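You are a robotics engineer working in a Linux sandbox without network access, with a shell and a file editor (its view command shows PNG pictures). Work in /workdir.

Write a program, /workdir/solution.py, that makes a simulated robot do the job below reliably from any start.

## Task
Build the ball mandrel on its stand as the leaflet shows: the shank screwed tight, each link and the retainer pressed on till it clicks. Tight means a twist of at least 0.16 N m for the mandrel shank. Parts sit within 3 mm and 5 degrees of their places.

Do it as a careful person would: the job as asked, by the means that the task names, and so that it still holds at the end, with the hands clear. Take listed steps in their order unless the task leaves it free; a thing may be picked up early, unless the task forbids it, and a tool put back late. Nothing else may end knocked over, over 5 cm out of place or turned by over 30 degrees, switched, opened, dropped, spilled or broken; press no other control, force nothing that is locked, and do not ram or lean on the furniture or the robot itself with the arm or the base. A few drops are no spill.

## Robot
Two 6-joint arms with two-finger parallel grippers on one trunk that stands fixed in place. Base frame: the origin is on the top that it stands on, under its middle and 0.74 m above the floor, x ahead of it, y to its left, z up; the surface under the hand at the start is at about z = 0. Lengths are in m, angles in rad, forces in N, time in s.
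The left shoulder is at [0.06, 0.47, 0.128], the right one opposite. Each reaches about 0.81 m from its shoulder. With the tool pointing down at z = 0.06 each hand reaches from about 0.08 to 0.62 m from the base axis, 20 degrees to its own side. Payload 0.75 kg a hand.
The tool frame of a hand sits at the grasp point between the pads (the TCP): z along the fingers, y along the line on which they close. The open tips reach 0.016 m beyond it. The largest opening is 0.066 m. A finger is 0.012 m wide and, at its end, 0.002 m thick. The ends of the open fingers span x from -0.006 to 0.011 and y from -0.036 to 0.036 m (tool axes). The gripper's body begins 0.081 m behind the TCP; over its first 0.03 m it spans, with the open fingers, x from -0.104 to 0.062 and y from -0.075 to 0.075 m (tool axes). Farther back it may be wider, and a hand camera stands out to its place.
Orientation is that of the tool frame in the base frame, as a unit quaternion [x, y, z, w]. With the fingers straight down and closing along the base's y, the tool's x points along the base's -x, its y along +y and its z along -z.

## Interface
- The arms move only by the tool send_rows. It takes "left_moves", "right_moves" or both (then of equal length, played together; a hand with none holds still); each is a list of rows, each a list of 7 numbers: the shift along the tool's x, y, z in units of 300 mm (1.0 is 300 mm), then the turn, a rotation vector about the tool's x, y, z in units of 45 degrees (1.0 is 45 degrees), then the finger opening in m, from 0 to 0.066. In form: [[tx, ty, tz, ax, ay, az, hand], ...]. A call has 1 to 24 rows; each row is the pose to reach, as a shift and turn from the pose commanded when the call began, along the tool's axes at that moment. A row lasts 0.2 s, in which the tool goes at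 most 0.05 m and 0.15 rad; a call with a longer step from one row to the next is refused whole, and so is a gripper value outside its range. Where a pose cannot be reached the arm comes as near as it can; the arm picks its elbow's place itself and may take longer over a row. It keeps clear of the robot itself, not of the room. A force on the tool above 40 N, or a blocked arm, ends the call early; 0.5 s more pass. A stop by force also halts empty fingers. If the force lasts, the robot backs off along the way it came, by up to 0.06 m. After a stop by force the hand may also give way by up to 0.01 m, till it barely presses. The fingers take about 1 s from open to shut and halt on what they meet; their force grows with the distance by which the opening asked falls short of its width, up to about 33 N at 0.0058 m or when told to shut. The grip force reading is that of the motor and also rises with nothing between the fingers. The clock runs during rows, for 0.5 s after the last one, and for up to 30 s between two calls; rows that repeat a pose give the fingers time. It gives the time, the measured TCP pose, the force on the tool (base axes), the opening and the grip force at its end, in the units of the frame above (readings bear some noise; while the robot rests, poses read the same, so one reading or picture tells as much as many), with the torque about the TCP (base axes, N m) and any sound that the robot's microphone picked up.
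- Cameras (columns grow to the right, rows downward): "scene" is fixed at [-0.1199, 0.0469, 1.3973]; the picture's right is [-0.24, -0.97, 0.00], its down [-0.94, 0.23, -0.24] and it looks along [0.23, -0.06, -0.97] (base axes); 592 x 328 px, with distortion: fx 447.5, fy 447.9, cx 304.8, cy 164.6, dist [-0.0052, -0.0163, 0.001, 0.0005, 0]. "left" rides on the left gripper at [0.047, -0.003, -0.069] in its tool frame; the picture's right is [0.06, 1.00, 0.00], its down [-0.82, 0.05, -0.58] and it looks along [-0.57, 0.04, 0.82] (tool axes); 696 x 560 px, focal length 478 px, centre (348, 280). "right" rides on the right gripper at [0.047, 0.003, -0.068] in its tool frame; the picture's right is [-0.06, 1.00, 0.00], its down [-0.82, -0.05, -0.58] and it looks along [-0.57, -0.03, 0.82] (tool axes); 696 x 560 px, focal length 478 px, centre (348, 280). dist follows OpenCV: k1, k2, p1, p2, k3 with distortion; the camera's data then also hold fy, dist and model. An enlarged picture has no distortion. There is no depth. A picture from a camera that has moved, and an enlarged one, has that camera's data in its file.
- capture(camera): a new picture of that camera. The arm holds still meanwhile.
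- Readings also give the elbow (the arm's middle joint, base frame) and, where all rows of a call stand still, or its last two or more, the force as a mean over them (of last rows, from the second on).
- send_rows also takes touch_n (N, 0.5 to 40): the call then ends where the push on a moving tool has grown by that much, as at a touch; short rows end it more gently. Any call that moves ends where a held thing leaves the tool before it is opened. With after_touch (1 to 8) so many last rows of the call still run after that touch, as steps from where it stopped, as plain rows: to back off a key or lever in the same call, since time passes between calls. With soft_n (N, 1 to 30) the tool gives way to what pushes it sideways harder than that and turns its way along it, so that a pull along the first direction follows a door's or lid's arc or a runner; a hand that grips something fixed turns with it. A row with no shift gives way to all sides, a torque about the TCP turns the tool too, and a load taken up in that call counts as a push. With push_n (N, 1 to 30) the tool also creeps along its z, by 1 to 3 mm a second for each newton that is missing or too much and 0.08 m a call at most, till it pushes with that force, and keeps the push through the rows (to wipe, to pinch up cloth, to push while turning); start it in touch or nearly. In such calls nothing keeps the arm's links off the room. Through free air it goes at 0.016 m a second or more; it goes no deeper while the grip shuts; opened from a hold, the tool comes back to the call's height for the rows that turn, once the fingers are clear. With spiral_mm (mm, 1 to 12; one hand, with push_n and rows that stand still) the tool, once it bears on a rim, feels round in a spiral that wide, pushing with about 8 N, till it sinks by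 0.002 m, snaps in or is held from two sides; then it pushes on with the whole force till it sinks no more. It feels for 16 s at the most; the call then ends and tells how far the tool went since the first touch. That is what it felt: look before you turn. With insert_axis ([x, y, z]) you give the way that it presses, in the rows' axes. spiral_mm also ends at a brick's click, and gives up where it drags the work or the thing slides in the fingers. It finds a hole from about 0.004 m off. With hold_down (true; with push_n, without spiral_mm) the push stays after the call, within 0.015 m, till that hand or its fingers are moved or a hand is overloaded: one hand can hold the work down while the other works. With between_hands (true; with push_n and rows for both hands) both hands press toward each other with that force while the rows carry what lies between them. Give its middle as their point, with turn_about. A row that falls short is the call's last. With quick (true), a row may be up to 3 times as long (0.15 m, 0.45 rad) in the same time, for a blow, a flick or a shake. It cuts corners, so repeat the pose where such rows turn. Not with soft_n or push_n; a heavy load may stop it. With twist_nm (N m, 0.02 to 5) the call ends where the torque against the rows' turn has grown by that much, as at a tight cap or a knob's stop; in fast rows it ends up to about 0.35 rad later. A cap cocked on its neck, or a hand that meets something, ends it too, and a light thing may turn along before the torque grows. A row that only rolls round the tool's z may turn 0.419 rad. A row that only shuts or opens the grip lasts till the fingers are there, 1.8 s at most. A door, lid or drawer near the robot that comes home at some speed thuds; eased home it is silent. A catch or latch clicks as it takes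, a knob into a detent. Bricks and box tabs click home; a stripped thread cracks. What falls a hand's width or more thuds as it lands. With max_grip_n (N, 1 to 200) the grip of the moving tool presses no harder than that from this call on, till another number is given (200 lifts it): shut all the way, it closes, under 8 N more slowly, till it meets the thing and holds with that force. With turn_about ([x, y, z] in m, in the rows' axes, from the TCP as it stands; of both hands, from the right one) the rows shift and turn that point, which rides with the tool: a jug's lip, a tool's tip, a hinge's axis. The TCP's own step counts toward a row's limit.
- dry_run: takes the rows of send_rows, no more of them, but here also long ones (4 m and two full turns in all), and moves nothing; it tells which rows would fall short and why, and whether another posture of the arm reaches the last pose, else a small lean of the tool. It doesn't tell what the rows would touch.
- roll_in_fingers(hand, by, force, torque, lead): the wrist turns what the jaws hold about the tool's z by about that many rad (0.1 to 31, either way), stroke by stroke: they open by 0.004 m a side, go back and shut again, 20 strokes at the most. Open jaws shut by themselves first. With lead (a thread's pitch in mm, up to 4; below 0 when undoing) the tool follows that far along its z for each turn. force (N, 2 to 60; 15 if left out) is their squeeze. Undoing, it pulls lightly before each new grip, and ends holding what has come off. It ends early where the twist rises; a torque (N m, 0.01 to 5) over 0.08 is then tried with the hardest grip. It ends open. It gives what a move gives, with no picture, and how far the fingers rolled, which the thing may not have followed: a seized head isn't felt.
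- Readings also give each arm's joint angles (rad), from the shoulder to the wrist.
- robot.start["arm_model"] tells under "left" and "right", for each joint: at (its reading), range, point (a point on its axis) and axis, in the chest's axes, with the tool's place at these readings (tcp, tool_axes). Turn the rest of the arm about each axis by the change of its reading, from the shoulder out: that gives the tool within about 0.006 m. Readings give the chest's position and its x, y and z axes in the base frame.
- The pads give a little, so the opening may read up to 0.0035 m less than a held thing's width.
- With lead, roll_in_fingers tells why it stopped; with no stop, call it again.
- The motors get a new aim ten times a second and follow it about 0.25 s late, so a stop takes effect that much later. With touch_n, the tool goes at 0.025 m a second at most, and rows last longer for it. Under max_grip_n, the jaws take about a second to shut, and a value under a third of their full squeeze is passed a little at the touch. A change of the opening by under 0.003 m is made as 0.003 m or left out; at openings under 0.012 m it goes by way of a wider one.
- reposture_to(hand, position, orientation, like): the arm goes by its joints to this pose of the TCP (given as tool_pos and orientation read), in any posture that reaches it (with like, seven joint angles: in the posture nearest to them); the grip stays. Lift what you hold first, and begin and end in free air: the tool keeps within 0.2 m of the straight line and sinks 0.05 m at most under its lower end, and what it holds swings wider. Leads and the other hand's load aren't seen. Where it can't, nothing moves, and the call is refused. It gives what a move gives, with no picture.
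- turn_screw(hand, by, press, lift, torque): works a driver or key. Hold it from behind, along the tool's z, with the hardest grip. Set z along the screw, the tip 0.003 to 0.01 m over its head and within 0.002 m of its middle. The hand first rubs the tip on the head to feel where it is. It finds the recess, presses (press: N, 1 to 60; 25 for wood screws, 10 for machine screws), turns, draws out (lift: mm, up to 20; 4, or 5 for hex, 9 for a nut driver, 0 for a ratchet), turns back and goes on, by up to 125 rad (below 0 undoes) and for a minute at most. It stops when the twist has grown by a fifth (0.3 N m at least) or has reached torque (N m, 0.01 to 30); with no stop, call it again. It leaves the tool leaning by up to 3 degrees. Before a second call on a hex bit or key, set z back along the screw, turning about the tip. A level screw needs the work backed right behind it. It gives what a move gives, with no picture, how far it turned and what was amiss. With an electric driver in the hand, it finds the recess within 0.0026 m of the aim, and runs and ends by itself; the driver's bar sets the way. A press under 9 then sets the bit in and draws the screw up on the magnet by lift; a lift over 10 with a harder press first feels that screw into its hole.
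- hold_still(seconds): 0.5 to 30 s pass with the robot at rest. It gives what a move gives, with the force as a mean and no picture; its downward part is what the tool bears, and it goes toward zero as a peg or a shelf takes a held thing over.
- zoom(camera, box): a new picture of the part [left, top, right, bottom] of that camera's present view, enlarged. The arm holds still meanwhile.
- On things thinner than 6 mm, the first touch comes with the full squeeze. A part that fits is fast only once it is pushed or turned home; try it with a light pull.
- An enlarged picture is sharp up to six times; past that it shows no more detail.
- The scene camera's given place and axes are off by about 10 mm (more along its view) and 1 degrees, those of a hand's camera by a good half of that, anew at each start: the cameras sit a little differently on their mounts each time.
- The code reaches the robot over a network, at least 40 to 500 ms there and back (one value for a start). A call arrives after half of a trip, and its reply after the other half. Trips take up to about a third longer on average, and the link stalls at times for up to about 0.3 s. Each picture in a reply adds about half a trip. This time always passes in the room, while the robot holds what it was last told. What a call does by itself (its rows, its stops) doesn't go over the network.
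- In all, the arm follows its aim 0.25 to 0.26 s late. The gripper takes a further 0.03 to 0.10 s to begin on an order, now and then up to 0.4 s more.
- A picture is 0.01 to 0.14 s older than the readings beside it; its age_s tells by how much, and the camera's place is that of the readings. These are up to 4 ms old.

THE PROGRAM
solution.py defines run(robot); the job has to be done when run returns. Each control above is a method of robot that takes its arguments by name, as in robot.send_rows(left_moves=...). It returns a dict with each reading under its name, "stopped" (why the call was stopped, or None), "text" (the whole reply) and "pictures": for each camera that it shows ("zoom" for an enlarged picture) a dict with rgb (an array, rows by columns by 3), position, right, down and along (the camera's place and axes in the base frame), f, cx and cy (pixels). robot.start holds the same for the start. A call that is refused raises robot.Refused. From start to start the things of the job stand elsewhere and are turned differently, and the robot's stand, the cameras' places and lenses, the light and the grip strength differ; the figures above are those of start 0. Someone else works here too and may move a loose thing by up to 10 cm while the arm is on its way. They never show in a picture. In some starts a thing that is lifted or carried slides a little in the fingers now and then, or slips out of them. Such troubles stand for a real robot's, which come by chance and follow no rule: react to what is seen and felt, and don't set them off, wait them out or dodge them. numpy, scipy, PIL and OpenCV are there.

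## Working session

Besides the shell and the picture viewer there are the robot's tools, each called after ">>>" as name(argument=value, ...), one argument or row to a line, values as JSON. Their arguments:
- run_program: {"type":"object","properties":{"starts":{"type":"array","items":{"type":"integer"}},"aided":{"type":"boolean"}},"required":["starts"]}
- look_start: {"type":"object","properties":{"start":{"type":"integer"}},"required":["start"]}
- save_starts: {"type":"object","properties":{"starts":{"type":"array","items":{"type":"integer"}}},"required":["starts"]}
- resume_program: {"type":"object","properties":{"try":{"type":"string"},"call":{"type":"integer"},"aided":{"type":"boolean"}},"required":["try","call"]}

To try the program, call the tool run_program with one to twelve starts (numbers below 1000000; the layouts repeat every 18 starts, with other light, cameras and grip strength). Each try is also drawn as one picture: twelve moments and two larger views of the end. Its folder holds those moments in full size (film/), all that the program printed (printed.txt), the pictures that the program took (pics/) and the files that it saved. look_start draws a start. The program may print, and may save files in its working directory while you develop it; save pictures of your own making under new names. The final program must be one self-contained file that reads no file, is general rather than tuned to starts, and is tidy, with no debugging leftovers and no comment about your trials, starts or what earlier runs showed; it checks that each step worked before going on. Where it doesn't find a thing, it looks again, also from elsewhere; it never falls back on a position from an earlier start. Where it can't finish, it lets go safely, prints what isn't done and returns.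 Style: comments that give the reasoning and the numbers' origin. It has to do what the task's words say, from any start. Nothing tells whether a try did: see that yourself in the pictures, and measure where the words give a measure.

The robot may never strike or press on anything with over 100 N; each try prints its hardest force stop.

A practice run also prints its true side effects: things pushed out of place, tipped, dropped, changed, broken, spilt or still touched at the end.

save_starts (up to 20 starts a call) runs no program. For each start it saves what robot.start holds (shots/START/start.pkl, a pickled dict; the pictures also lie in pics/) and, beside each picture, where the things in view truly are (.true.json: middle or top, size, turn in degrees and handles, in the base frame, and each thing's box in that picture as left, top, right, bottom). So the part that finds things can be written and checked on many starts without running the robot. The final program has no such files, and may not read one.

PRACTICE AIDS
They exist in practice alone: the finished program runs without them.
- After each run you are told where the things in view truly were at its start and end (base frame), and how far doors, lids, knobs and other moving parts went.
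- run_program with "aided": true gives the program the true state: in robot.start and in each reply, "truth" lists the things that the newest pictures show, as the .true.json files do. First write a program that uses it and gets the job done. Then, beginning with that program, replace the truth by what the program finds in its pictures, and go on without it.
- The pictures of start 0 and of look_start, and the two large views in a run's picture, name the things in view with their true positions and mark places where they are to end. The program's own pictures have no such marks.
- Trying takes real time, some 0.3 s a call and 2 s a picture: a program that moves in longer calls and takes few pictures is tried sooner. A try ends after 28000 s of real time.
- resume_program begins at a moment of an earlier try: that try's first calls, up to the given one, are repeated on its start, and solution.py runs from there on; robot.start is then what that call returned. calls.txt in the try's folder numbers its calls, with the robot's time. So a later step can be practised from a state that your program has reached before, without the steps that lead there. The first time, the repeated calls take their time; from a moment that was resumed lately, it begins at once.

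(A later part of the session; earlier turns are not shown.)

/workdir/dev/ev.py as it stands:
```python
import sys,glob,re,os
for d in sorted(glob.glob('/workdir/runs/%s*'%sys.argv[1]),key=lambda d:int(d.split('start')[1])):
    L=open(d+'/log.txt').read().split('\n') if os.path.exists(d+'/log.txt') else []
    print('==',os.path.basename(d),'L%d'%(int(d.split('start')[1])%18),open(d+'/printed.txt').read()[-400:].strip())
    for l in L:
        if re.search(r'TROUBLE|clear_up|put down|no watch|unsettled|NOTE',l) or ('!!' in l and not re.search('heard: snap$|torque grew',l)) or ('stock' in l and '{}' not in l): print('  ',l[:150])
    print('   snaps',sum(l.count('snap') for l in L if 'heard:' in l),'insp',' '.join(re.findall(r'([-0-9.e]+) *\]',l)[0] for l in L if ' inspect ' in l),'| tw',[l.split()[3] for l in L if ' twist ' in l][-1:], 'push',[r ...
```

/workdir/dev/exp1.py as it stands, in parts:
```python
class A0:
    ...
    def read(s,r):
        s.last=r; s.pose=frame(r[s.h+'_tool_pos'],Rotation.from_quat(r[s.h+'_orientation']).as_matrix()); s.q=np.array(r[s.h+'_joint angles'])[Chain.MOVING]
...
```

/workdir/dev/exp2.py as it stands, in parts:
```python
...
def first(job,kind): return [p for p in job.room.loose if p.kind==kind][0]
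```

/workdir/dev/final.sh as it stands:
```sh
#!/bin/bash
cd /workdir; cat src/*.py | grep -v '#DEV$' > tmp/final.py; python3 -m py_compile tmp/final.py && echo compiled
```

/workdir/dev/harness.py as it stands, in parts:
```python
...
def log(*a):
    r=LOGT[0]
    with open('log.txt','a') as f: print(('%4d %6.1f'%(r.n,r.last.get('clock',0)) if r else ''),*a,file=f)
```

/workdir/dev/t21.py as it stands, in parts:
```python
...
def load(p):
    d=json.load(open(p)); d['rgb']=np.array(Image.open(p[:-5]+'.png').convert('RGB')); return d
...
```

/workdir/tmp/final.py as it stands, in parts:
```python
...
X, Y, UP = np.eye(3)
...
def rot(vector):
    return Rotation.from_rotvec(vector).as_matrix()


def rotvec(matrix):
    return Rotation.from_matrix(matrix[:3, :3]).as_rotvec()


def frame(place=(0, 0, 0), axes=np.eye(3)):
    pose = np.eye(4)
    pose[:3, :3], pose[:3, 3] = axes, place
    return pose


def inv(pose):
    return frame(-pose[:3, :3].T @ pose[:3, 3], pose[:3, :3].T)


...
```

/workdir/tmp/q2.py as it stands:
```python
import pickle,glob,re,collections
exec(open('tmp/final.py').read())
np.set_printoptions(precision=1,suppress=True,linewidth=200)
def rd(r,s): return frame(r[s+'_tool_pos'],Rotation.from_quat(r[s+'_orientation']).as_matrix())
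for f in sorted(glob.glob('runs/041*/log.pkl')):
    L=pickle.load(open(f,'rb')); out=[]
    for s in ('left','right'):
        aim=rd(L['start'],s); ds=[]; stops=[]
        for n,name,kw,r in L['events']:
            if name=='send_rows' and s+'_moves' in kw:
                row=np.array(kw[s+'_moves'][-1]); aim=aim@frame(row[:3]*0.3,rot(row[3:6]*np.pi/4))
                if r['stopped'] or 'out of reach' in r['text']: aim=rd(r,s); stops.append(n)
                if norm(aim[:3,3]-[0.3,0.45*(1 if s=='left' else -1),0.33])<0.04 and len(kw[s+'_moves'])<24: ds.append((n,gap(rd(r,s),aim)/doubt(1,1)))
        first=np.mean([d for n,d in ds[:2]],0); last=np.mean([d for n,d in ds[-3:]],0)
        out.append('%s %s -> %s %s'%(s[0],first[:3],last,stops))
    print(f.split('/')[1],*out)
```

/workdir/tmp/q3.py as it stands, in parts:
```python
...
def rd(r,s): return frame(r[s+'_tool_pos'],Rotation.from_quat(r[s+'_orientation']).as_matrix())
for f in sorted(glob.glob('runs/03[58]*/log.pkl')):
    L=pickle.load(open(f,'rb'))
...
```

>>> run_program(
  starts=[140,158,137,103,105,106,107,108,109,110,111,112],
)

```text
start 140: the program ran to its end; ended at 982 s after 599 calls; force stops 1, the hardest at 40 N; side effects: none; picture: runs/041_start140/film.png
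truly, at the start (base frame, m): mandrel ball middle [0.452, -0.143, 0.009], turned 170.0 degrees; mandrel ball middle [0.409, 0.124, 0.009], turned 146.0 degrees; mandrel ball middle [0.505, -0.309, 0.009], turned 165.0 degrees; mandrel shank middle [0.553, -0.069, 0.019], turned 38.0 degrees; steel mandrel link middle [0.45, 0.251, 0.01], turned 0.0 degrees; black mandrel link middle [0.434, 0.302, 0.01], turned 13.0 degrees; blue ball retainer middle [0.316, 0.124, 0.009], turned 141.0 degrees; leaflet middle [0.18, 0.048, 0.133], turned 90.0 degrees
truly, at the end (base frame, m): mandrel ball middle [0.412, -0.028, 0.141], turned 130.0 degrees; mandrel ball middle [0.412, -0.028, 0.172], turned -114.0 degrees; mandrel ball middle [0.412, -0.028, 0.109], turned -116.0 degrees; mandrel shank middle [0.412, -0.028, 0.084], turned -45.0 degrees; steel mandrel link middle [0.412, -0.028, 0.139], turned 58.0 degrees; black mandrel link middle [0.412, -0.028, 0.171], turned 49.0 degrees; blue ball retainer middle [0.412, -0.028, 0.191], turned -75.0 degrees
Once more: the right arm was stopped on its way.
The shank came tight at 0.25 N m.
The shank is home.
The ball is home.
The steel link is home.
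The ball is home.
The black link is home.
The ball is home.
The retainer is home.
The mandrel is built.

start 158: the program ran to its end; ended at 1186 s after 653 calls; force stops 0; side effects: none; picture: runs/041_start158/film.png
truly, at the start (base frame, m): mandrel ball middle [0.452, -0.143, 0.009], turned 170.0 degrees; mandrel ball middle [0.409, 0.124, 0.009], turned 146.0 degrees; mandrel ball middle [0.505, -0.309, 0.009], turned 165.0 degrees; mandrel shank middle [0.553, -0.068, 0.019], turned 38.0 degrees; steel mandrel link middle [0.45, 0.251, 0.01], turned 0.0 degrees; black mandrel link middle [0.434, 0.302, 0.01], turned 13.0 degrees; blue ball retainer middle [0.316, 0.125, 0.009], turned 141.0 degrees; leaflet middle [0.18, 0.048, 0.133], turned 90.0 degrees
truly, at the end (base frame, m): mandrel ball middle [0.412, -0.028, 0.141], turned 128.0 degrees; mandrel ball middle [0.412, -0.028, 0.172], turned -112.0 degrees; mandrel ball middle [0.412, -0.027, 0.109], turned -116.0 degrees; mandrel shank middle [0.412, -0.028, 0.084], turned -57.0 degrees; steel mandrel link middle [0.412, -0.028, 0.139], turned 56.0 degrees; black mandrel link middle [0.412, -0.028, 0.171], turned 58.0 degrees; blue ball retainer middle [0.412, -0.028, 0.191], turned -85.0 degrees
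The shank came tight at 0.32 N m.
The shank is home.
The ball is home.
The steel link is home.
The ball is home.
The black link is home.
The ball is home.
The retainer is home.
The mandrel is built.

start 137: the program ran to its end; ended at 831 s after 552 calls; force stops 0; side effects: none; picture: runs/041_start137/film.png
truly, at the start (base frame, m): mandrel ball middle [0.484, 0.211, 0.009], turned -32.0 degrees; mandrel ball middle [0.347, -0.174, 0.009], turned -18.0 degrees; mandrel ball middle [0.151, 0.006, 0.009], turned -74.0 degrees; mandrel shank middle [0.238, 0.232, 0.019], turned 21.0 degrees; steel mandrel link middle [0.26, -0.256, 0.01], turned 35.0 degrees; black mandrel link middle [0.299, 0.039, 0.01], turned 162.0 degrees; blue ball retainer middle [0.408, -0.154, 0.009], turned -8.0 degrees; leaflet middle [0.555, -0.178, 0.133], turned -96.0 degrees
truly, at the end (base frame, m): mandrel ball middle [0.288, -0.072, 0.172], turned -116.0 degrees; mandrel ball middle [0.288, -0.072, 0.109], turned -63.0 degrees; mandrel ball middle [0.288, -0.072, 0.141], turned -43.0 degrees; mandrel shank middle [0.288, -0.072, 0.084], turned 180.0 degrees; steel mandrel link middle [0.288, -0.072, 0.139], turned 147.0 degrees; black mandrel link middle [0.288, -0.072, 0.171], turned 33.0 degrees; blue ball retainer middle [0.288, -0.072, 0.191], turned 6.0 degrees; leaflet middle [0.555, -0.178, 0.133], turned -96.0 degrees
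The shank came tight at 0.36 N m.
The shank is home.
The ball is home.
The steel link is home.
The ball is home.
Once more: the black link slipped out of the fingers.
The black link is home.
The ball is home.
The retainer is home.
The mandrel is built.

start 103: the program ran to its end; ended at 823 s after 566 calls; force stops 0; side effects: none; picture: runs/041_start103/film.png
truly, at the start (base frame, m): mandrel ball middle [0.159, 0.168, 0.009], turned -146.0 degrees; mandrel ball middle [0.353, 0.283, 0.009], turned -102.0 degrees; mandrel ball middle [0.329, 0.194, 0.009], turned 38.0 degrees; mandrel shank middle [0.147, -0.13, 0.019], turned 46.0 degrees; steel mandrel link middle [0.31, -0.2, 0.01], turned -132.0 degrees; black mandrel link middle [0.208, 0.054, 0.01], turned 3.0 degrees; blue ball retainer middle [0.375, -0.009, 0.009], turned 108.0 degrees; leaflet middle [0.59, -0.13, 0.133], turned -86.0 degrees
truly, at the end (base frame, m): mandrel ball middle [0.238, -0.022, 0.109], turned 9.0 degrees; mandrel ball middle [0.238, -0.022, 0.141], turned 22.0 degrees; mandrel ball middle [0.238, -0.022, 0.172], turned 177.0 degrees; mandrel shank middle [0.238, -0.022, 0.084], turned -14.0 degrees; steel mandrel link middle [0.238, -0.022, 0.139], turned -21.0 degrees; black mandrel link middle [0.238, -0.022, 0.171], turned 19.0 degrees; blue ball retainer middle [0.238, -0.022, 0.191], turned 100.0 degrees
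The shank came tight at 0.33 N m.
The shank is home.
The ball is home.
The steel link is home.
The ball is home.
The black link is home.
The ball is home.
The retainer is home.
The mandrel is built.

start 105: the program ran to its end; ended at 882 s after 534 calls; force stops 0; side effects: none; picture: runs/041_start105/film.png
truly, at the start (base frame, m): mandrel ball middle [0.319, 0.269, 0.009], turned -123.0 degrees; mandrel ball middle [0.186, 0.148, 0.009], turned -176.0 degrees; mandrel ball middle [0.069, 0.294, 0.009], turned 11.0 degrees; mandrel shank middle [0.171, -0.069, 0.02], turned -173.0 degrees; steel mandrel link middle [0.188, -0.168, 0.01], turned 65.0 degrees; black mandrel link middle [0.243, -0.254, 0.01], turned -26.0 degrees; blue ball retainer middle [0.342, -0.237, 0.009], turned 42.0 degrees; leaflet middle [0.515, -0.133, 0.133], turned -78.0 degrees
truly, at the end (base frame, m): mandrel ball middle [0.238, -0.022, 0.141], turned 3.0 degrees; mandrel ball middle [0.238, -0.022, 0.172], turned 16.0 degrees; mandrel ball middle [0.238, -0.022, 0.109], turned -178.0 degrees; mandrel shank middle [0.238, -0.022, 0.084], turned 154.0 degrees; steel mandrel link middle [0.238, -0.022, 0.139], turned 44.0 degrees; black mandrel link middle [0.238, -0.022, 0.171], turned -20.0 degrees; blue ball retainer middle [0.238, -0.022, 0.191], turned -125.0 degrees
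The shank came tight at 0.34 N m.
The shank is home.
The ball is home.
The steel link is home.
The ball is home.
The black link is home.
The ball is home.
The retainer is home.
The mandrel is built.

start 106: the program ran to its end; ended at 950 s after 530 calls; force stops 0; side effects: none; picture: runs/041_start106/film.png
truly, at the start (base frame, m): mandrel ball middle [0.341, 0.337, 0.009], turned -123.0 degrees; mandrel ball middle [0.179, 0.076, 0.009], turned -99.0 degrees; mandrel ball middle [0.231, 0.201, 0.009], turned -92.0 degrees; mandrel shank middle [0.398, 0.085, 0.019], turned 83.0 degrees; steel mandrel link middle [0.136, -0.272, 0.01], turned -88.0 degrees; black mandrel link middle [0.154, -0.203, 0.01], turned -17.0 degrees; blue ball retainer middle [0.33, -0.149, 0.009], turned -55.0 degrees; leaflet middle [0.579, -0.064, 0.133], turned -93.0 degrees
truly, at the end (base frame, m): mandrel ball middle [0.288, 0.027, 0.109], turned 42.0 degrees; mandrel ball middle [0.288, 0.028, 0.172], turned -143.0 degrees; mandrel ball middle [0.288, 0.027, 0.141], turned 103.0 degrees; mandrel shank middle [0.288, 0.028, 0.084], turned 26.0 degrees; steel mandrel link middle [0.288, 0.028, 0.139], turned -41.0 degrees; black mandrel link middle [0.288, 0.028, 0.171], turned -37.0 degrees; blue ball retainer middle [0.288, 0.028, 0.191], turned 30.0 degrees
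The shank came tight at 0.35 N m.
The shank is home.
The ball is home.
The steel link is home.
The ball is home.
The black link is home.
The ball is home.
The retainer is home.
The mandrel is built.

start 107: the program ran to its end; ended at 962 s after 595 calls; force stops 0; side effects: none; picture: runs/041_start107/film.png
truly, at the start (base frame, m): mandrel ball middle [0.031, 0.179, 0.009], turned 101.0 degrees; mandrel ball middle [0.235, 0.301, 0.009], turned 93.0 degrees; mandrel ball middle [0.343, 0.303, 0.009], turned 80.0 degrees; mandrel shank middle [0.291, 0.143, 0.019], turned -147.0 degrees; steel mandrel link middle [0.296, -0.128, 0.01], turned -51.0 degrees; black mandrel link middle [0.204, -0.145, 0.01], turned 65.0 degrees; blue ball retainer middle [0.302, -0.205, 0.009], turned -138.0 degrees; leaflet middle [0.54, -0.11, 0.133], turned -73.0 degrees
truly, at the end (base frame, m): mandrel ball middle [0.238, -0.022, 0.141], turned -75.0 degrees; mandrel ball middle [0.238, -0.022, 0.109], turned -127.0 degrees; mandrel ball middle [0.238, -0.022, 0.172], turned -144.0 degrees; mandrel shank middle [0.238, -0.022, 0.084], turned -154.0 degrees; steel mandrel link middle [0.238, -0.022, 0.139], turned -22.0 degrees; black mandrel link middle [0.238, -0.022, 0.171], turned 0.0 degrees; blue ball retainer middle [0.238, -0.022, 0.191], turned 82.0 degrees
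The shank came tight at 0.33 N m.
The shank is home.
The ball is home.
The steel link is home.
The ball is home.
The black link is home.
The ball is home.
The retainer is home.
The mandrel is built.

start 108: the program ran to its end; ended at 931 s after 599 calls; force stops 0; side effects: none; picture: runs/041_start108/film.png
truly, at the start (base frame, m): mandrel ball middle [0.378, 0.243, 0.009], turned 76.0 degrees; mandrel ball middle [0.248, 0.221, 0.009], turned -169.0 degrees; mandrel ball middle [0.172, 0.333, 0.009], turned -177.0 degrees; mandrel shank middle [0.141, 0.006, 0.019], turned 127.0 degrees; steel mandrel link middle [0.39, -0.117, 0.01], turned -103.0 degrees; black mandrel link middle [0.383, -0.007, 0.01], turned -112.0 degrees; blue ball retainer middle [0.127, -0.337, 0.009], turned -135.0 degrees; leaflet middle [0.633, 0.098, 0.133], turned -95.0 degrees
truly, at the end (base frame, m): mandrel ball middle [0.288, 0.028, 0.172], turned -149.0 degrees; mandrel ball middle [0.288, 0.028, 0.141], turned -19.0 degrees; mandrel ball middle [0.288, 0.028, 0.109], turned -27.0 degrees; mandrel shank middle [0.288, 0.028, 0.084], turned 172.0 degrees; steel mandrel link middle [0.288, 0.028, 0.139], turned -38.0 degrees; black mandrel link middle [0.288, 0.028, 0.171], turned -36.0 degrees; blue ball retainer middle [0.288, 0.028, 0.191], turned 14.0 degrees
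The shank came tight at 0.35 N m.
The shank is home.
The ball is home.
The steel link is home.
The ball is home.
The black link is home.
The ball is home.
The retainer is home.
The mandrel is built.

start 109: the program ran to its end; ended at 1043 s after 557 calls; force stops 0; side effects: none; picture: runs/041_start109/film.png
truly, at the start (base frame, m): mandrel ball middle [0.087, 0.059, 0.009], turned -87.0 degrees; mandrel ball middle [0.195, -0.107, 0.009], turned 147.0 degrees; mandrel ball middle [0.367, 0.212, 0.009], turned -75.0 degrees; mandrel shank middle [0.106, -0.056, 0.019], turned 157.0 degrees; steel mandrel link middle [0.347, -0.215, 0.01], turned -3.0 degrees; black mandrel link middle [0.416, -0.081, 0.01], turned 135.0 degrees; blue ball retainer middle [0.374, -0.303, 0.009], turned 31.0 degrees; leaflet middle [0.605, -0.071, 0.133], turned -77.0 degrees
truly, at the end (base frame, m): mandrel ball middle [0.288, -0.072, 0.141], turned -7.0 degrees; mandrel ball middle [0.288, -0.072, 0.172], turned 165.0 degrees; mandrel ball middle [0.288, -0.072, 0.109], turned -38.0 degrees; mandrel shank middle [0.288, -0.072, 0.084], turned 169.0 degrees; steel mandrel link middle [0.288, -0.072, 0.139], turned -15.0 degrees; black mandrel link middle [0.288, -0.072, 0.171], turned -34.0 degrees; blue ball retainer middle [0.288, -0.072, 0.191], turned -133.0 degrees
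The shank came tight at 0.28 N m.
The shank is home.
The ball is home.
The steel link is home.
Once more: the ball slipped out of the fingers.
The ball is home.
The black link is home.
The ball is home.
The retainer is home.
The mandrel is built.

start 110: the program ran to its end; ended at 829 s after 545 calls; force stops 0; side effects: none; picture: runs/041_start110/film.png
truly, at the start (base frame, m): mandrel ball middle [0.355, 0.076, 0.009], turned 34.0 degrees; mandrel ball middle [0.207, 0.096, 0.009], turned -163.0 degrees; mandrel ball middle [0.378, 0.219, 0.009], turned 141.0 degrees; mandrel shank middle [0.304, -0.203, 0.019], turned 27.0 degrees; steel mandrel link middle [0.266, 0.073, 0.01], turned -63.0 degrees; black mandrel link middle [0.386, -0.116, 0.01], turned 126.0 degrees; blue ball retainer middle [0.177, -0.019, 0.009], turned 170.0 degrees; leaflet middle [0.54, -0.09, 0.133], turned -88.0 degrees
truly, at the end (base frame, m): mandrel ball middle [0.288, -0.072, 0.172], turned -34.0 degrees; mandrel ball middle [0.288, -0.072, 0.109], turned -8.0 degrees; mandrel ball middle [0.288, -0.072, 0.141], turned 40.0 degrees; mandrel shank middle [0.288, -0.072, 0.084], turned -11.0 degrees; steel mandrel link middle [0.288, -0.072, 0.139], turned -41.0 degrees; black mandrel link middle [0.288, -0.072, 0.171], turned -23.0 degrees; blue ball retainer middle [0.288, -0.072, 0.191], turned -149.0 degrees
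The shank came tight at 0.24 N m.
The shank is home.
The ball is home.
The steel link is home.
The ball is home.
The black link is home.
The ball is home.
The retainer is home.
The mandrel is built.

start 111: the program ran to its end; ended at 756 s after 530 calls; force stops 0; side effects: none; picture: runs/041_start111/film.png
truly, at the start (base frame, m): mandrel ball middle [0.315, 0.231, 0.009], turned -5.0 degrees; mandrel ball middle [0.112, 0.038, 0.009], turned 124.0 degrees; mandrel ball middle [0.166, 0.155, 0.009], turned 84.0 degrees; mandrel shank middle [0.33, 0.094, 0.019], turned 121.0 degrees; steel mandrel link middle [0.335, -0.226, 0.01], turned -110.0 degrees; black mandrel link middle [0.214, -0.178, 0.01], turned -150.0 degrees; blue ball retainer middle [0.394, -0.205, 0.009], turned -97.0 degrees; leaflet middle [0.562, -0.109, 0.133], turned -88.0 degrees
truly, at the end (base frame, m): mandrel ball middle [0.288, -0.072, 0.141], turned 169.0 degrees; mandrel ball middle [0.288, -0.072, 0.172], turned -161.0 degrees; mandrel ball middle [0.288, -0.073, 0.109], turned -76.0 degrees; mandrel shank middle [0.288, -0.072, 0.084], turned 45.0 degrees; steel mandrel link middle [0.288, -0.072, 0.139], turned 140.0 degrees; black mandrel link middle [0.288, -0.072, 0.171], turned -19.0 degrees; blue ball retainer middle [0.288, -0.072, 0.191], turned -143.0 degrees
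The shank came tight at 0.30 N m.
The shank is home.
The ball is home.
The steel link is home.
The ball is home.
The black link is home.
The ball is home.
The retainer is home.
The mandrel is built.

start 112: the program ran to its end; ended at 790 s after 508 calls; force stops 0; side effects: none; picture: runs/041_start112/film.png
truly, at the start (base frame, m): mandrel ball middle [0.081, -0.164, 0.009], turned 18.0 degrees; mandrel ball middle [0.075, -0.248, 0.009], turned -23.0 degrees; mandrel ball middle [0.22, 0.05, 0.009], turned 26.0 degrees; mandrel shank middle [0.222, 0.25, 0.019], turned 1.0 degrees; steel mandrel link middle [0.011, 0.286, 0.01], turned -60.0 degrees; black mandrel link middle [0.12, 0.197, 0.01], turned -159.0 degrees; blue ball retainer middle [0.137, 0.353, 0.009], turned 171.0 degrees
truly, at the end (base frame, m): mandrel ball middle [0.112, 0.072, 0.141], turned 173.0 degrees; mandrel ball middle [0.112, 0.073, 0.109], turned 132.0 degrees; mandrel ball middle [0.112, 0.072, 0.172], turned 82.0 degrees; mandrel shank middle [0.112, 0.072, 0.084], turned 8.0 degrees; steel mandrel link middle [0.112, 0.072, 0.139], turned -1.0 degrees; black mandrel link middle [0.112, 0.072, 0.171], turned 22.0 degrees; blue ball retainer middle [0.112, 0.072, 0.191], turned 1.0 degrees
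The shank came tight at 0.48 N m.
The shank is home.
The ball is home.
The steel link is home.
The ball is home.
The black link is home.
The ball is home.
The retainer is home.
The mandrel is built.
```

```bash
cd /workdir && python3 dev/ev.py 041 | grep -v "unsettled\|is home\|is built\|^Once"; sed -i "s#runs/03\[58\]\*#runs/041*#" tmp/q2.py; python3 tmp/q2.py
```

```text
== 041_start103 L13 The shank came tight at 0.33 N m.
    364  540.0 put down black link [0.198 0.127 0.022] 103
   snaps 3 insp 7.2 0.19 -0.08 1.16 0.08 -0.2 0.99 -0.63 -0.18 1.53 0.09 | tw ['0.33'] push ['13.8', '23.4', '18.3']
== 041_start105 L15 The shank came tight at 0.34 N m.
   snaps 3 insp 7.15 0.04 -0.32 1.29 -0.22 -0.07 1.1 -0.51 -0.18 1.57 0.18 | tw ['0.34'] push ['18.8', '13.2', '29.0']
== 041_start106 L16 The shank came tight at 0.35 N m.
   snaps 3 insp 7.16 -0.11 -0.27 1.14 -0.09 -0.12 1.11 -0.79 -0.16 1.37 0.1 | tw ['0.35'] push ['17.1', '10.3', '23.1']
== 041_start107 L17 The shank came tight at 0.33 N m.
    379  624.9 put down black link [ 0.121 -0.1    0.023] 103
   snaps 3 insp 7.39 0.03 -0.25 1.23 0.15 -0.01 1.36 -0.71 -0.35 1.89 0.14 | tw ['0.33'] push ['19.4', '20.5', '25.4']
== 041_start108 L0 The shank came tight at 0.35 N m.
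   snaps 3 insp 7.26 0.06 -0.3 1.23 -0.03 -0.22 1.03 -0.8 -0.19 1.5 0.06 | tw ['0.35'] push ['22.6', '17.9', '28.4']
== 041_start109 L1 The shank came tight at 0.28 N m.
     68  157.7 put down shank [0.229 0.064 0.027] 90
    318  618.3   !! right heard: thud | stopped in row 18 (right hand): the held thing left the tool; the commanded pose is now the measured one
    318  618.3 TROUBLE the ball slipped out of the fingers
   snaps 3 insp 7.11 0.12 -0.07 1.42 -0.26 -0.1 1.11 -0.31 -0.35 2.12 0.19 | tw ['0.28'] push ['20.3', '19.6', '24.8']
== 041_start110 L2 The shank came tight at 0.24 N m.
   snaps 3 insp 7.21 -0.2 -0.14 1.35 -0.09 -0.18 1.18 -0.24 -0.09 1.85 0.47 | tw ['0.24'] push ['21.6', '20.7', '18.3']
== 041_start111 L3 The shank came tight at 0.30 N m.
   snaps 3 insp 7.09 -0.16 -0.36 1.35 0.05 -0.06 1.08 -0.44 -0.44 2.07 0.26 | tw ['0.3'] push ['21.7', '17.3', '16.6']
== 041_start112 L4 The shank came tight at 0.48 N m.
   snaps 3 insp 7.1 0.05 -0.23 1.19 0.23 -0.09 1.32 -0.21 -0.39 2.03 0.15 | tw ['0.48'] push ['14.8', '16.9', '16.1']
== 041_start137 L11 The shank came tight at 0.36 N m.
    337  525.3   !! right stopped in row 8 (right hand): the held thing left the tool; the commanded pose is now the measured one
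    337  525.3 TROUBLE the black link slipped out of the fingers
   snaps 3 insp 7.01 0.04 -0.2 0.09 0. -0.25 0.91 -0.79 -0.34 1.41 0.22 | tw ['0.36'] push ['14.6', '10.9', '21.6']
== 041_start140 L14 Once more: the right arm was stopped on its way.
The shank came tight at 0.25 N m.
     66  127.9   !! right stops so far: 1, the hardest at 40 N | stopped in row 8 (right hand): the force on the tool passed its limit at 40 N (the readi
     66  127.9 TROUBLE the right arm was stopped on its way
     70  143.1 put down shank [ 0.176 -0.268  0.029] 90
    331  570.2   !! right heard: snap | stops so far: 1, the hardest at 40 N
    451  755.4   !! right heard: snap | stops so far: 1, the hardest at 40 N
    591  967.6   !! right heard: snap | stops so far: 1, the hardest at 40 N
   snaps 3 insp 7.17 0.08 -0.22 0.94 -0.4 -0.32 1.17 -0.82 -0.22 1.8 0.17 | tw ['0.25'] push ['13.5', '11.4', '21.0']
== 041_start158 L14 The shank came tight at 0.32 N m.
     68  154.6 put down shank [ 0.145 -0.26   0.028] 90
   snaps 3 insp 7.19 0.09 -0.26 1.11 -0.52 -0.24 1.17 -0.8 -0.23 1.69 0.18 | tw ['0.32'] push ['12.9', '21.0', '12.8']
041_start103 l [ 0.6  0.5 -3.8] -> [ 0.5  0.1 -3.5 -0.5  0.4 -0.2] [] r [ 2.7 -0.4 -4.1] -> [15.1  1.2 -2.6  0.7  0.5  2.1] [152]
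041_start105 l [ 1.3  0.8 -3.5] -> [ 0.3  0.5 -1.8 -0.4  0.1 -0. ] [] r [ 1.8 -0.7 -3.5] -> [13.4  0.1 -4.9  1.1  0.6  2.2] [152]
041_start106 l [-8.1  2.6 -3.7] -> [-16.3   3.6  -6.7  -1.2   0.5   2.4] [170] r [-0.  -1.6 -3.7] -> [ 0.7  0.9 -3.6  1.   0.6  0.3] []
041_start107 l [ 1.6  0.8 -3.3] -> [-1.7  0.  -2.1 -0.9  0.1  0.1] [] r [ 1.1 -1.1 -4.6] -> [10.2 -0.8 -4.4  1.2  0.5  1.7] [178]
041_start108 l [ 3.6  0.3 -1.3] -> [-13.3   1.4  -3.1  -0.9   0.6   2.1] [173] r [ 1.2 -1.3 -1.5] -> [-1.   0.2 -0.5  1.3 -0.2 -0. ] []
041_start109 l [ 1.7  1.8 -1.6] -> [ 1.   0.4 -6.6 -1.3  0.7 -0.1] [] r [ 2.2  0.6 -2.7] -> [ 5.  -0.1 -3.8  0.8  0.3  0.6] [177, 318]
041_start110 l [ 2.6  0.8 -0.6] -> [ 0.6 -1.  -3.4 -0.6  0.4 -0.3] [] r [ 1.1 -1.7 -2.2] -> [8.1 0.1 0.1 0.6 0.3 1.9] [137]
041_start111 l [ 2.   0.8 -2.8] -> [ 2.   1.5 -3.7 -0.9  0.9 -0.4] [] r [ 1.2 -0.4 -4.2] -> [ 8.5 -1.  -4.   1.1  0.1  1.7] [157]
041_start112 l [-0.2 -0.4 -2.2] -> [-8.4  5.  -3.6 -0.6  0.6  1. ] [140] r [ 0.5  0.1 -0.1] -> [-0.6 -0.2 -0.3  0.  -0.1 -0. ] []
041_start137 l [ 0.9  1.6 -3.7] -> [ 4.   0.8 -6.1 -0.9  0.5 -0.1] [] r [ 3.  -0.8 -0.7] -> [ 1.9 -2.7 -2.4  1.1  0.2  0.3] [138, 337]
041_start140 l [ 2.1  0.9 -1.3] -> [ 0.9 -0.5 -1.9 -0.9  0.2 -0.5] [] r [ 2.4 -0.2  0.4] -> [12.4 -6.3 -3.9  1.2  0.5  1.9] [66, 192]
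041_start158 l [ 0.4 -0.3 -1.2] -> [ 0.7  1.  -2.6 -0.9  0.1 -0.4] [] r [ 2.3  0.3 -1.8] -> [ 8.7 -6.7 -4.2  1.2  0.1  1.5] [225]
```

```bash
cd /workdir && python3 - <<'EOF'
s=open('tmp/q2.py').read()
s=s.replace("stops=[]\n","stops=[]; tw=False\n").replace("stops.append(n)\n","stops.append(n); tw=tw or 'twist_nm' in kw\n                elif tw and abs(row[3:5]).max()<1e-6 and abs(row[5])>0.1 and row[6]>0.05: aim=aim@frame(axes=rot(rotvec(inv(aim)@rd(r,s))[2]*UP)); tw=False\n")
s=s.replace("out.append('%s %s -> %s %s'%(s[0],first[:3],last,stops))","out.append('%s %s'%(s[0],last[[0,1,2,5]]))")
exec(s)
EOF
for s in 110 140 109; do grep "screw\|twist\|stroke" runs/041_start$s/log.txt | awk '{printf "%s %s | ", $3, ($3=="stroke" ? $(NF-1) : $4)} $3=="screw" {printf "%s", $0}'; echo; done
awk '$1>=56 && $1<=70' runs/041_start140/log.txt | cut -c1-420
python3 - <<'EOF'
import pickle
for n,name,kw,r in pickle.load(open('/workdir/runs/041_start140/log.pkl','rb'))['events']:
    if 62<=n<=68 and name=='send_rows' and 'right_moves' in kw: print(n,len(kw['right_moves']),r['right_joint angles'],r['right_tool_pos'],r['right_ft_force'])
EOF
```

```text
041_start103 l [ 0.5  0.1 -3.5 -0.2] r [ 1.9 -1.2 -4.4  0.5]
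041_start105 l [ 0.3  0.5 -1.8 -0. ] r [ 2.9 -1.  -4.8  0.9]
041_start106 l [ 0.7  2.8 -6.6  0.1] r [ 0.7  0.9 -3.6  0.3]
041_start107 l [-1.7  0.  -2.1  0.1] r [ 1.  -1.8 -4.1  0.5]
041_start108 l [-1.3  1.7 -4.1  0.5] r [-1.   0.2 -0.5 -0. ]
041_start109 l [ 1.   0.4 -6.6 -0.1] r [ 0.9 -0.3 -3.8 -0.1]
041_start110 l [ 0.6 -1.  -3.4 -0.3] r [ 1.2 -0.2 -0.3  0.9]
041_start111 l [ 2.   1.5 -3.7 -0.4] r [ 0.2 -1.3 -3.8  0.4]
041_start112 l [-1.8  1.9 -3.7 -0. ] r [-0.6 -0.2 -0.3 -0. ]
041_start137 l [ 4.   0.8 -6.1 -0.1] r [ 1.9 -2.7 -2.4  0.3]
041_start140 l [ 0.9 -0.5 -1.9 -0.5] r [ 0.4 -2.7 -3.7  0.3]
041_start158 l [ 0.7  1.  -2.6 -0.4] r [-0.6 -4.  -4.2  0.3]
screw 2.68 |  113  202.1 screw 2.68 -2.72 [ 0.01  0.02 -0.01  0.05  0.04]stroke 0.05 | stroke 0.04 | stroke 0.07 | stroke -0.0 | twist -0.04 | twist 0.22 | twist 0.15 | twist 0.22 | twist 0.16 | twist 0.26 | twist 0.26 | twist 0.29 | twist 0.24 | stroke 0.29 | 
screw 2.72 |  162  294.5 screw 2.72 -2.68 [0.01 0.03 0.03 0.04 0.  ]stroke 0.04 | stroke 0.08 | stroke 0.05 | stroke 0.07 | twist -0.02 | twist 0.11 | twist 0.17 | twist 0.17 | twist 0.21 | twist 0.25 | twist 0.23 | twist 0.28 | twist 0.27 | twist 0.26 | twist 0.25 | stroke 0.3 | 
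screw 2.71 |  152  299.0 screw 2.71 -2.69 [0.02 0.05 0.05 0.   0.04]stroke 0.05 | stroke 0.07 | stroke 0.06 | stroke 0.01 | twist -0.15 | twist 0.17 | twist 0.25 | twist 0.25 | twist 0.26 | twist 0.29 | twist 0.26 | twist 0.28 | stroke 0.33 | 
  59  117.1   loose 0.86 [-0.  -0.2  0.3] -0.4 0.81
  62  122.1   shut 0.0374 [-0.3 -0.4 -0.9  0.2  0.  -0. ] 0.6
  64  124.4   held 0.92 [ 4.6 -0.   8.2] slant 123.3 side -0.0 w 0.0374
  66  127.9   !! right stops so far: 1, the hardest at 40 N | stopped in row 8 (right hand): the force on the tool passed its limit at 40 N (the readings are from after the stop); the commanded pose is now the measured one
  66  127.9 TROUBLE the right arm was stopped on its way
  70  143.1 put down shank [ 0.176 -0.268  0.029] 90
62 2 [0.686, 0.714, 0.0, 1.285, -0.042, 0.562, 0.075] [0.5458, -0.0781, 0.0248] [-9.7, -7.2, 1.3]
63 8 [0.686, 0.672, 0.0, 1.194, -0.033, 0.754, 0.065] [0.5423, -0.0803, 0.0652] [2.2, 2.4, -11.0]
66 24 [0.686, 0.648, 0.0, 1.196, -0.035, 0.77, 0.066] [0.5413, -0.0819, 0.0788] [0.9, 1.0, -1.9]
68 24 [0.695, 0.154, 0.0, 1.473, 0.075, 0.929, -0.625] [0.4479, -0.1315, 0.2323] [10.8, 9.5, -4.1]
```

```bash
cd /workdir && bash dev/final.sh && python3 dev/lint.py tmp/final.py && cp tmp/final.py solution.py && cp solution.py keep/final_042.py && rm -rf keep/src_042 && cp -r src keep/src_042 && grep -c "#DEV" solution.py; grep -n "#" solution.py | grep -v "# ----" | cut -c1-140 | sed -n 1,200p | grep -i "start\|run\b\|tri\(al\|ed\)\|seen in\|showed"
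```

```text
compiled
unused top {'run'}
attrs only stored set()
edges unused {'eye'}
hides unused {'eye'}
edges unused {'eye', 'spacing'}
take_off unused {'lean'}
screw unused {'lean'}
0
628:        self.mount = inv(self.reading) @ camera_pose(start["pictures"][name])   # the camera, in tool axes
1136:        # Its gleams and its shadow run beside the true outline, and a barrel also fits end for end.
```

>>> run_program(
  starts=[113,114,115,134,135,136,155,138,139,176,141,142],
)

```text
start 113: the program ran to its end; ended at 876 s after 590 calls; force stops 0; side effects: none; picture: runs/042_start113/film.png
truly, at the start (base frame, m): mandrel ball middle [0.186, -0.073, 0.009], turned 159.0 degrees; mandrel ball middle [0.138, 0.005, 0.009], turned 123.0 degrees; mandrel ball middle [0.26, 0.279, 0.009], turned 12.0 degrees; mandrel shank middle [0.204, 0.375, 0.019], turned -100.0 degrees; steel mandrel link middle [0.233, -0.176, 0.01], turned 59.0 degrees; black mandrel link middle [0.327, -0.25, 0.01], turned -135.0 degrees; blue ball retainer middle [0.382, -0.026, 0.009], turned 159.0 degrees; leaflet middle [0.614, 0.104, 0.133], turned -83.0 degrees
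truly, at the end (base frame, m): mandrel ball middle [0.288, 0.028, 0.141], turned 99.0 degrees; mandrel ball middle [0.288, 0.028, 0.172], turned 178.0 degrees; mandrel ball middle [0.288, 0.028, 0.109], turned -168.0 degrees; mandrel shank middle [0.288, 0.028, 0.084], turned 24.0 degrees; steel mandrel link middle [0.288, 0.028, 0.139], turned 173.0 degrees; black mandrel link middle [0.288, 0.028, 0.171], turned -40.0 degrees; blue ball retainer middle [0.288, 0.028, 0.191], turned 145.0 degrees
The shank came tight at 0.31 N m.
The shank is home.
The ball is home.
The steel link is home.
The ball is home.
The black link is home.
The ball is home.
The retainer is home.
The mandrel is built.

start 114: the program ran to its end; ended at 874 s after 581 calls; force stops 0; side effects: none; picture: runs/042_start114/film.png
truly, at the start (base frame, m): mandrel ball middle [0.243, 0.119, 0.009], turned -24.0 degrees; mandrel ball middle [0.312, 0.072, 0.009], turned -55.0 degrees; mandrel ball middle [0.427, 0.029, 0.009], turned -152.0 degrees; mandrel shank middle [0.124, 0.058, 0.019], turned 143.0 degrees; steel mandrel link middle [0.389, -0.18, 0.01], turned -56.0 degrees; black mandrel link middle [0.189, -0.109, 0.01], turned 101.0 degrees; blue ball retainer middle [0.054, -0.129, 0.009], turned -117.0 degrees; leaflet middle [0.594, -0.189, 0.133], turned -97.0 degrees
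truly, at the end (base frame, m): mandrel ball middle [0.288, -0.073, 0.109], turned -95.0 degrees; mandrel ball middle [0.288, -0.072, 0.172], turned -51.0 degrees; mandrel ball middle [0.288, -0.072, 0.141], turned -153.0 degrees; mandrel shank middle [0.288, -0.072, 0.084], turned -176.0 degrees; steel mandrel link middle [0.288, -0.072, 0.139], turned -25.0 degrees; black mandrel link middle [0.288, -0.072, 0.171], turned 140.0 degrees; blue ball retainer middle [0.288, -0.072, 0.191], turned 78.0 degrees
The shank came tight at 0.33 N m.
The shank is home.
The ball is home.
The steel link is home.
The ball is home.
The black link is home.
Once more: the ball slipped out of the fingers.
The ball is home.
The retainer is home.
The mandrel is built.

start 115: the program ran to its end; ended at 935 s after 600 calls; force stops 0; side effects: none; picture: runs/042_start115/film.png
truly, at the start (base frame, m): mandrel ball middle [0.403, 0.304, 0.009], turned -71.0 degrees; mandrel ball middle [0.323, 0.053, 0.009], turned -154.0 degrees; mandrel ball middle [0.411, 0.196, 0.009], turned -144.0 degrees; mandrel shank middle [0.172, -0.177, 0.019], turned -90.0 degrees; steel mandrel link middle [0.285, -0.186, 0.01], turned 17.0 degrees; black mandrel link middle [0.237, -0.266, 0.01], turned -172.0 degrees; blue ball retainer middle [0.415, -0.33, 0.009], turned 114.0 degrees; leaflet middle [0.612, 0.048, 0.133], turned -77.0 degrees
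truly, at the end (base frame, m): mandrel ball middle [0.288, -0.072, 0.109], turned 38.0 degrees; mandrel ball middle [0.288, -0.072, 0.172], turned 140.0 degrees; mandrel ball middle [0.288, -0.072, 0.141], turned 117.0 degrees; mandrel shank middle [0.288, -0.072, 0.084], turned -9.0 degrees; steel mandrel link middle [0.288, -0.072, 0.139], turned -20.0 degrees; black mandrel link middle [0.288, -0.072, 0.171], turned -31.0 degrees; blue ball retainer middle [0.288, -0.072, 0.191], turned -5.0 degrees
The shank came tight at 0.33 N m.
The shank is home.
The ball is home.
The steel link is home.
The ball is home.
The black link is home.
The ball is home.
The retainer is home.
The mandrel is built.

start 134: the program ran to its end; ended at 872 s after 577 calls; force stops 0; side effects: none; picture: runs/042_start134/film.png
truly, at the start (base frame, m): mandrel ball middle [0.383, 0.201, 0.009], turned -112.0 degrees; mandrel ball middle [0.32, 0.112, 0.009], turned 90.0 degrees; mandrel ball middle [0.133, 0.167, 0.009], turned 134.0 degrees; mandrel shank middle [0.112, -0.09, 0.019], turned 170.0 degrees; steel mandrel link middle [0.158, -0.179, 0.01], turned -73.0 degrees; black mandrel link middle [0.355, -0.2, 0.01], turned -30.0 degrees; blue ball retainer middle [0.443, -0.202, 0.009], turned 120.0 degrees; leaflet middle [0.576, 0.056, 0.133], turned -89.0 degrees
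truly, at the end (base frame, m): mandrel ball middle [0.288, -0.072, 0.141], turned -78.0 degrees; mandrel ball middle [0.288, -0.072, 0.172], turned 86.0 degrees; mandrel ball middle [0.288, -0.072, 0.109], turned -56.0 degrees; mandrel shank middle [0.288, -0.072, 0.084], turned 158.0 degrees; steel mandrel link middle [0.288, -0.072, 0.139], turned -18.0 degrees; black mandrel link middle [0.288, -0.072, 0.171], turned -26.0 degrees; blue ball retainer middle [0.288, -0.072, 0.191], turned 92.0 degrees
Once more: the shank slipped out of the fingers.
The shank came tight at 0.33 N m.
The shank is home.
The ball is home.
The steel link is home.
The ball is home.
The black link is home.
The ball is home.
The retainer is home.
The mandrel is built.

start 135: the program ran to its end; ended at 1036 s after 631 calls; force stops 0; side effects: none; picture: runs/042_start135/film.png
truly, at the start (base frame, m): mandrel ball middle [0.05, 0.172, 0.009], turned 120.0 degrees; mandrel ball middle [0.09, 0.286, 0.009], turned -95.0 degrees; mandrel ball middle [0.119, 0.168, 0.009], turned -83.0 degrees; mandrel shank middle [0.139, -0.021, 0.019], turned 120.0 degrees; steel mandrel link middle [0.26, -0.082, 0.01], turned 134.0 degrees; black mandrel link middle [0.26, -0.002, 0.01], turned 46.0 degrees; blue ball retainer middle [0.127, -0.161, 0.009], turned -96.0 degrees; leaflet middle [0.556, -0.057, 0.133], turned -106.0 degrees
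truly, at the end (base frame, m): mandrel ball middle [0.238, 0.078, 0.141], turned -56.0 degrees; mandrel ball middle [0.238, 0.078, 0.109], turned 75.0 degrees; mandrel ball middle [0.238, 0.078, 0.172], turned 131.0 degrees; mandrel shank middle [0.238, 0.078, 0.084], turned -33.0 degrees; steel mandrel link middle [0.238, 0.078, 0.139], turned -47.0 degrees; black mandrel link middle [0.238, 0.078, 0.171], turned -6.0 degrees; blue ball retainer middle [0.238, 0.078, 0.191], turned 55.0 degrees
The shank came tight at 0.28 N m.
The shank is home.
The ball is home.
The steel link is home.
The ball is home.
Once more: the black link slipped out of the fingers.
The black link is home.
The ball is home.
The retainer is home.
The mandrel is built.

start 136: the program ran to its end; ended at 811 s after 559 calls; force stops 0; side effects: none; picture: runs/042_start136/film.png
truly, at the start (base frame, m): mandrel ball middle [0.085, 0.224, 0.009], turned 128.0 degrees; mandrel ball middle [0.005, 0.091, 0.009], turned 146.0 degrees; mandrel ball middle [0.224, 0.112, 0.009], turned -123.0 degrees; mandrel shank middle [0.331, 0.256, 0.019], turned 132.0 degrees; steel mandrel link middle [0.183, -0.208, 0.01], turned -54.0 degrees; black mandrel link middle [0.148, -0.266, 0.01], turned 175.0 degrees; blue ball retainer middle [0.295, -0.202, 0.009], turned -25.0 degrees; leaflet middle [0.476, -0.078, 0.133], turned -95.0 degrees
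truly, at the end (base frame, m): mandrel ball middle [0.188, -0.072, 0.109], turned -26.0 degrees; mandrel ball middle [0.188, -0.072, 0.172], turned 111.0 degrees; mandrel ball middle [0.188, -0.072, 0.141], turned 22.0 degrees; mandrel shank middle [0.188, -0.072, 0.084], turned 38.0 degrees; steel mandrel link middle [0.188, -0.072, 0.139], turned -20.0 degrees; black mandrel link middle [0.188, -0.072, 0.171], turned -6.0 degrees; blue ball retainer middle [0.188, -0.072, 0.191], turned 150.0 degrees
The shank came tight at 0.36 N m.
The shank is home.
The ball is home.
The steel link is home.
The ball is home.
The black link is home.
The ball is home.
The retainer is home.
The mandrel is built.

start 155: the program ran to its end; ended at 821 s after 576 calls; force stops 0; side effects: none; picture: runs/042_start155/film.png
truly, at the start (base frame, m): mandrel ball middle [0.484, 0.211, 0.009], turned -32.0 degrees; mandrel ball middle [0.347, -0.174, 0.009], turned -18.0 degrees; mandrel ball middle [0.151, 0.006, 0.009], turned -74.0 degrees; mandrel shank middle [0.238, 0.232, 0.019], turned 21.0 degrees; steel mandrel link middle [0.26, -0.256, 0.01], turned 35.0 degrees; black mandrel link middle [0.299, 0.039, 0.01], turned 162.0 degrees; blue ball retainer middle [0.408, -0.154, 0.009], turned -8.0 degrees; leaflet middle [0.555, -0.178, 0.133], turned -96.0 degrees
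truly, at the end (base frame, m): mandrel ball middle [0.288, -0.072, 0.172], turned -121.0 degrees; mandrel ball middle [0.288, -0.072, 0.141], turned -63.0 degrees; mandrel ball middle [0.288, -0.072, 0.109], turned -11.0 degrees; mandrel shank middle [0.288, -0.072, 0.084], turned -178.0 degrees; steel mandrel link middle [0.288, -0.072, 0.139], turned -11.0 degrees; black mandrel link middle [0.288, -0.072, 0.171], turned 141.0 degrees; blue ball retainer middle [0.288, -0.072, 0.191], turned -50.0 degrees; leaflet middle [0.555, -0.178, 0.133], turned -96.0 degrees
The shank came tight at 0.34 N m.
The shank is home.
The ball is home.
The steel link is home.
The ball is home.
The black link is home.
The ball is home.
The retainer is home.
The mandrel is built.

start 138: the program ran to its end; ended at 910 s after 591 calls; force stops 0; side effects: none; picture: runs/042_start138/film.png
truly, at the start (base frame, m): mandrel ball middle [0.255, 0.24, 0.009], turned 49.0 degrees; mandrel ball middle [0.376, -0.154, 0.009], turned -152.0 degrees; mandrel ball middle [0.407, 0.252, 0.009], turned -46.0 degrees; mandrel shank middle [0.18, 0.095, 0.019], turned -139.0 degrees; steel mandrel link middle [0.384, 0.104, 0.01], turned -4.0 degrees; black mandrel link middle [0.252, -0.152, 0.01], turned 15.0 degrees; blue ball retainer middle [0.072, -0.266, 0.009], turned 17.0 degrees; leaflet middle [0.625, 0.05, 0.133], turned -87.0 degrees
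truly, at the end (base frame, m): mandrel ball middle [0.288, 0.028, 0.109], turned -161.0 degrees; mandrel ball middle [0.288, 0.028, 0.172], turned -68.0 degrees; mandrel ball middle [0.288, 0.028, 0.141], turned -136.0 degrees; mandrel shank middle [0.288, 0.028, 0.084], turned 22.0 degrees; steel mandrel link middle [0.288, 0.028, 0.139], turned -142.0 degrees; black mandrel link middle [0.288, 0.028, 0.171], turned 171.0 degrees; blue ball retainer middle [0.288, 0.028, 0.191], turned -163.0 degrees
The shank came tight at 0.27 N m.
The shank is home.
The ball is home.
The steel link is home.
The ball is home.
The black link is home.
The ball is home.
The retainer is home.
The mandrel is built.

start 139: the program ran to its end; ended at 879 s after 599 calls; force stops 0; side effects: none; picture: runs/042_start139/film.png
truly, at the start (base frame, m): mandrel ball middle [0.159, 0.168, 0.009], turned -146.0 degrees; mandrel ball middle [0.353, 0.283, 0.009], turned -102.0 degrees; mandrel ball middle [0.329, 0.194, 0.009], turned 38.0 degrees; mandrel shank middle [0.147, -0.13, 0.019], turned 46.0 degrees; steel mandrel link middle [0.31, -0.2, 0.01], turned -132.0 degrees; black mandrel link middle [0.208, 0.054, 0.01], turned 3.0 degrees; blue ball retainer middle [0.375, -0.009, 0.009], turned 108.0 degrees; leaflet middle [0.59, -0.13, 0.133], turned -86.0 degrees
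truly, at the end (base frame, m): mandrel ball middle [0.238, -0.022, 0.109], turned 9.0 degrees; mandrel ball middle [0.238, -0.022, 0.141], turned 26.0 degrees; mandrel ball middle [0.238, -0.022, 0.172], turned -59.0 degrees; mandrel shank middle [0.238, -0.022, 0.084], turned -15.0 degrees; black mandrel link middle [0.238, -0.022, 0.171], turned 18.0 degrees; blue ball retainer middle [0.238, -0.022, 0.191], turned 98.0 degrees
The shank came tight at 0.38 N m.
The shank is home.
The ball is home.
The steel link is home.
The ball is home.
The black link is home.
Once more: the ball is no longer where it was.
The ball is home.
The retainer is home.
The mandrel is built.

start 176: the program ran to its end; ended at 822 s after 560 calls; force stops 1, the hardest at 40 N; side effects: none; picture: runs/042_start176/film.png
truly, at the start (base frame, m): mandrel ball middle [0.452, -0.143, 0.009], turned 170.0 degrees; mandrel ball middle [0.409, 0.124, 0.009], turned 146.0 degrees; mandrel ball middle [0.505, -0.309, 0.009], turned 165.0 degrees; mandrel shank middle [0.553, -0.069, 0.019], turned 38.0 degrees; steel mandrel link middle [0.45, 0.251, 0.01], turned 0.0 degrees; black mandrel link middle [0.434, 0.302, 0.01], turned 13.0 degrees; blue ball retainer middle [0.316, 0.124, 0.009], turned 141.0 degrees; leaflet middle [0.18, 0.048, 0.133], turned 90.0 degrees
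truly, at the end (base frame, m): mandrel ball middle [0.412, -0.028, 0.141], turned 130.0 degrees; mandrel ball middle [0.412, -0.028, 0.172], turned -109.0 degrees; mandrel ball middle [0.412, -0.028, 0.109], turned -117.0 degrees; mandrel shank middle [0.412, -0.028, 0.084], turned -100.0 degrees; steel mandrel link middle [0.412, -0.028, 0.139], turned 61.0 degrees; black mandrel link middle [0.412, -0.028, 0.171], turned 56.0 degrees; blue ball retainer middle [0.412, -0.028, 0.191], turned -74.0 degrees
Once more: the right arm was stopped on its way.
The shank came tight at 0.25 N m.
The shank is home.
The ball is home.
The steel link is home.
The ball is home.
The black link is home.
The ball is home.
The retainer is home.
The mandrel is built.

start 141: the program ran to its end; ended at 838 s after 557 calls; force stops 0; side effects: none; picture: runs/042_start141/film.png
truly, at the start (base frame, m): mandrel ball middle [0.319, 0.269, 0.009], turned -123.0 degrees; mandrel ball middle [0.186, 0.148, 0.009], turned -176.0 degrees; mandrel ball middle [0.069, 0.294, 0.009], turned 11.0 degrees; mandrel shank middle [0.171, -0.069, 0.02], turned -173.0 degrees; steel mandrel link middle [0.188, -0.168, 0.01], turned 65.0 degrees; black mandrel link middle [0.243, -0.254, 0.01], turned -26.0 degrees; blue ball retainer middle [0.342, -0.237, 0.009], turned 42.0 degrees; leaflet middle [0.515, -0.133, 0.133], turned -78.0 degrees
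truly, at the end (base frame, m): mandrel ball middle [0.238, -0.022, 0.141], turned 6.0 degrees; mandrel ball middle [0.238, -0.022, 0.172], turned 24.0 degrees; mandrel ball middle [0.238, -0.022, 0.109], turned -175.0 degrees; mandrel shank middle [0.238, -0.022, 0.084], turned 118.0 degrees; steel mandrel link middle [0.238, -0.022, 0.139], turned 49.0 degrees; black mandrel link middle [0.238, -0.022, 0.171], turned -17.0 degrees; blue ball retainer middle [0.238, -0.022, 0.191], turned -125.0 degrees
Once more: the shank slipped out of the fingers.
The shank came tight at 0.28 N m.
The shank is home.
The ball is home.
The steel link is home.
The ball is home.
The black link is home.
The ball is home.
The retainer is home.
The mandrel is built.

start 142: the program ran to its end; ended at 991 s after 556 calls; force stops 0; side effects: none; picture: runs/042_start142/film.png
truly, at the start (base frame, m): mandrel ball middle [0.341, 0.337, 0.009], turned -123.0 degrees; mandrel ball middle [0.179, 0.076, 0.009], turned -99.0 degrees; mandrel ball middle [0.231, 0.201, 0.009], turned -92.0 degrees; mandrel shank middle [0.398, 0.085, 0.019], turned 83.0 degrees; steel mandrel link middle [0.136, -0.272, 0.01], turned -88.0 degrees; black mandrel link middle [0.154, -0.203, 0.01], turned -17.0 degrees; blue ball retainer middle [0.33, -0.149, 0.009], turned -55.0 degrees; leaflet middle [0.579, -0.064, 0.133], turned -93.0 degrees
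truly, at the end (base frame, m): mandrel ball middle [0.288, 0.028, 0.109], turned 42.0 degrees; mandrel ball middle [0.288, 0.028, 0.172], turned -141.0 degrees; mandrel ball middle [0.288, 0.028, 0.141], turned 117.0 degrees; mandrel shank middle [0.288, 0.028, 0.084], turned 21.0 degrees; steel mandrel link middle [0.288, 0.028, 0.139], turned -44.0 degrees; black mandrel link middle [0.288, 0.028, 0.171], turned 169.0 degrees; blue ball retainer middle [0.288, 0.028, 0.191], turned 30.0 degrees
The shank came tight at 0.28 N m.
The shank is home.
The ball is home.
The steel link is home.
Once more: the ball is no longer where it was.
The ball is home.
The black link is home.
The ball is home.
The retainer is home.
The mandrel is built.
```

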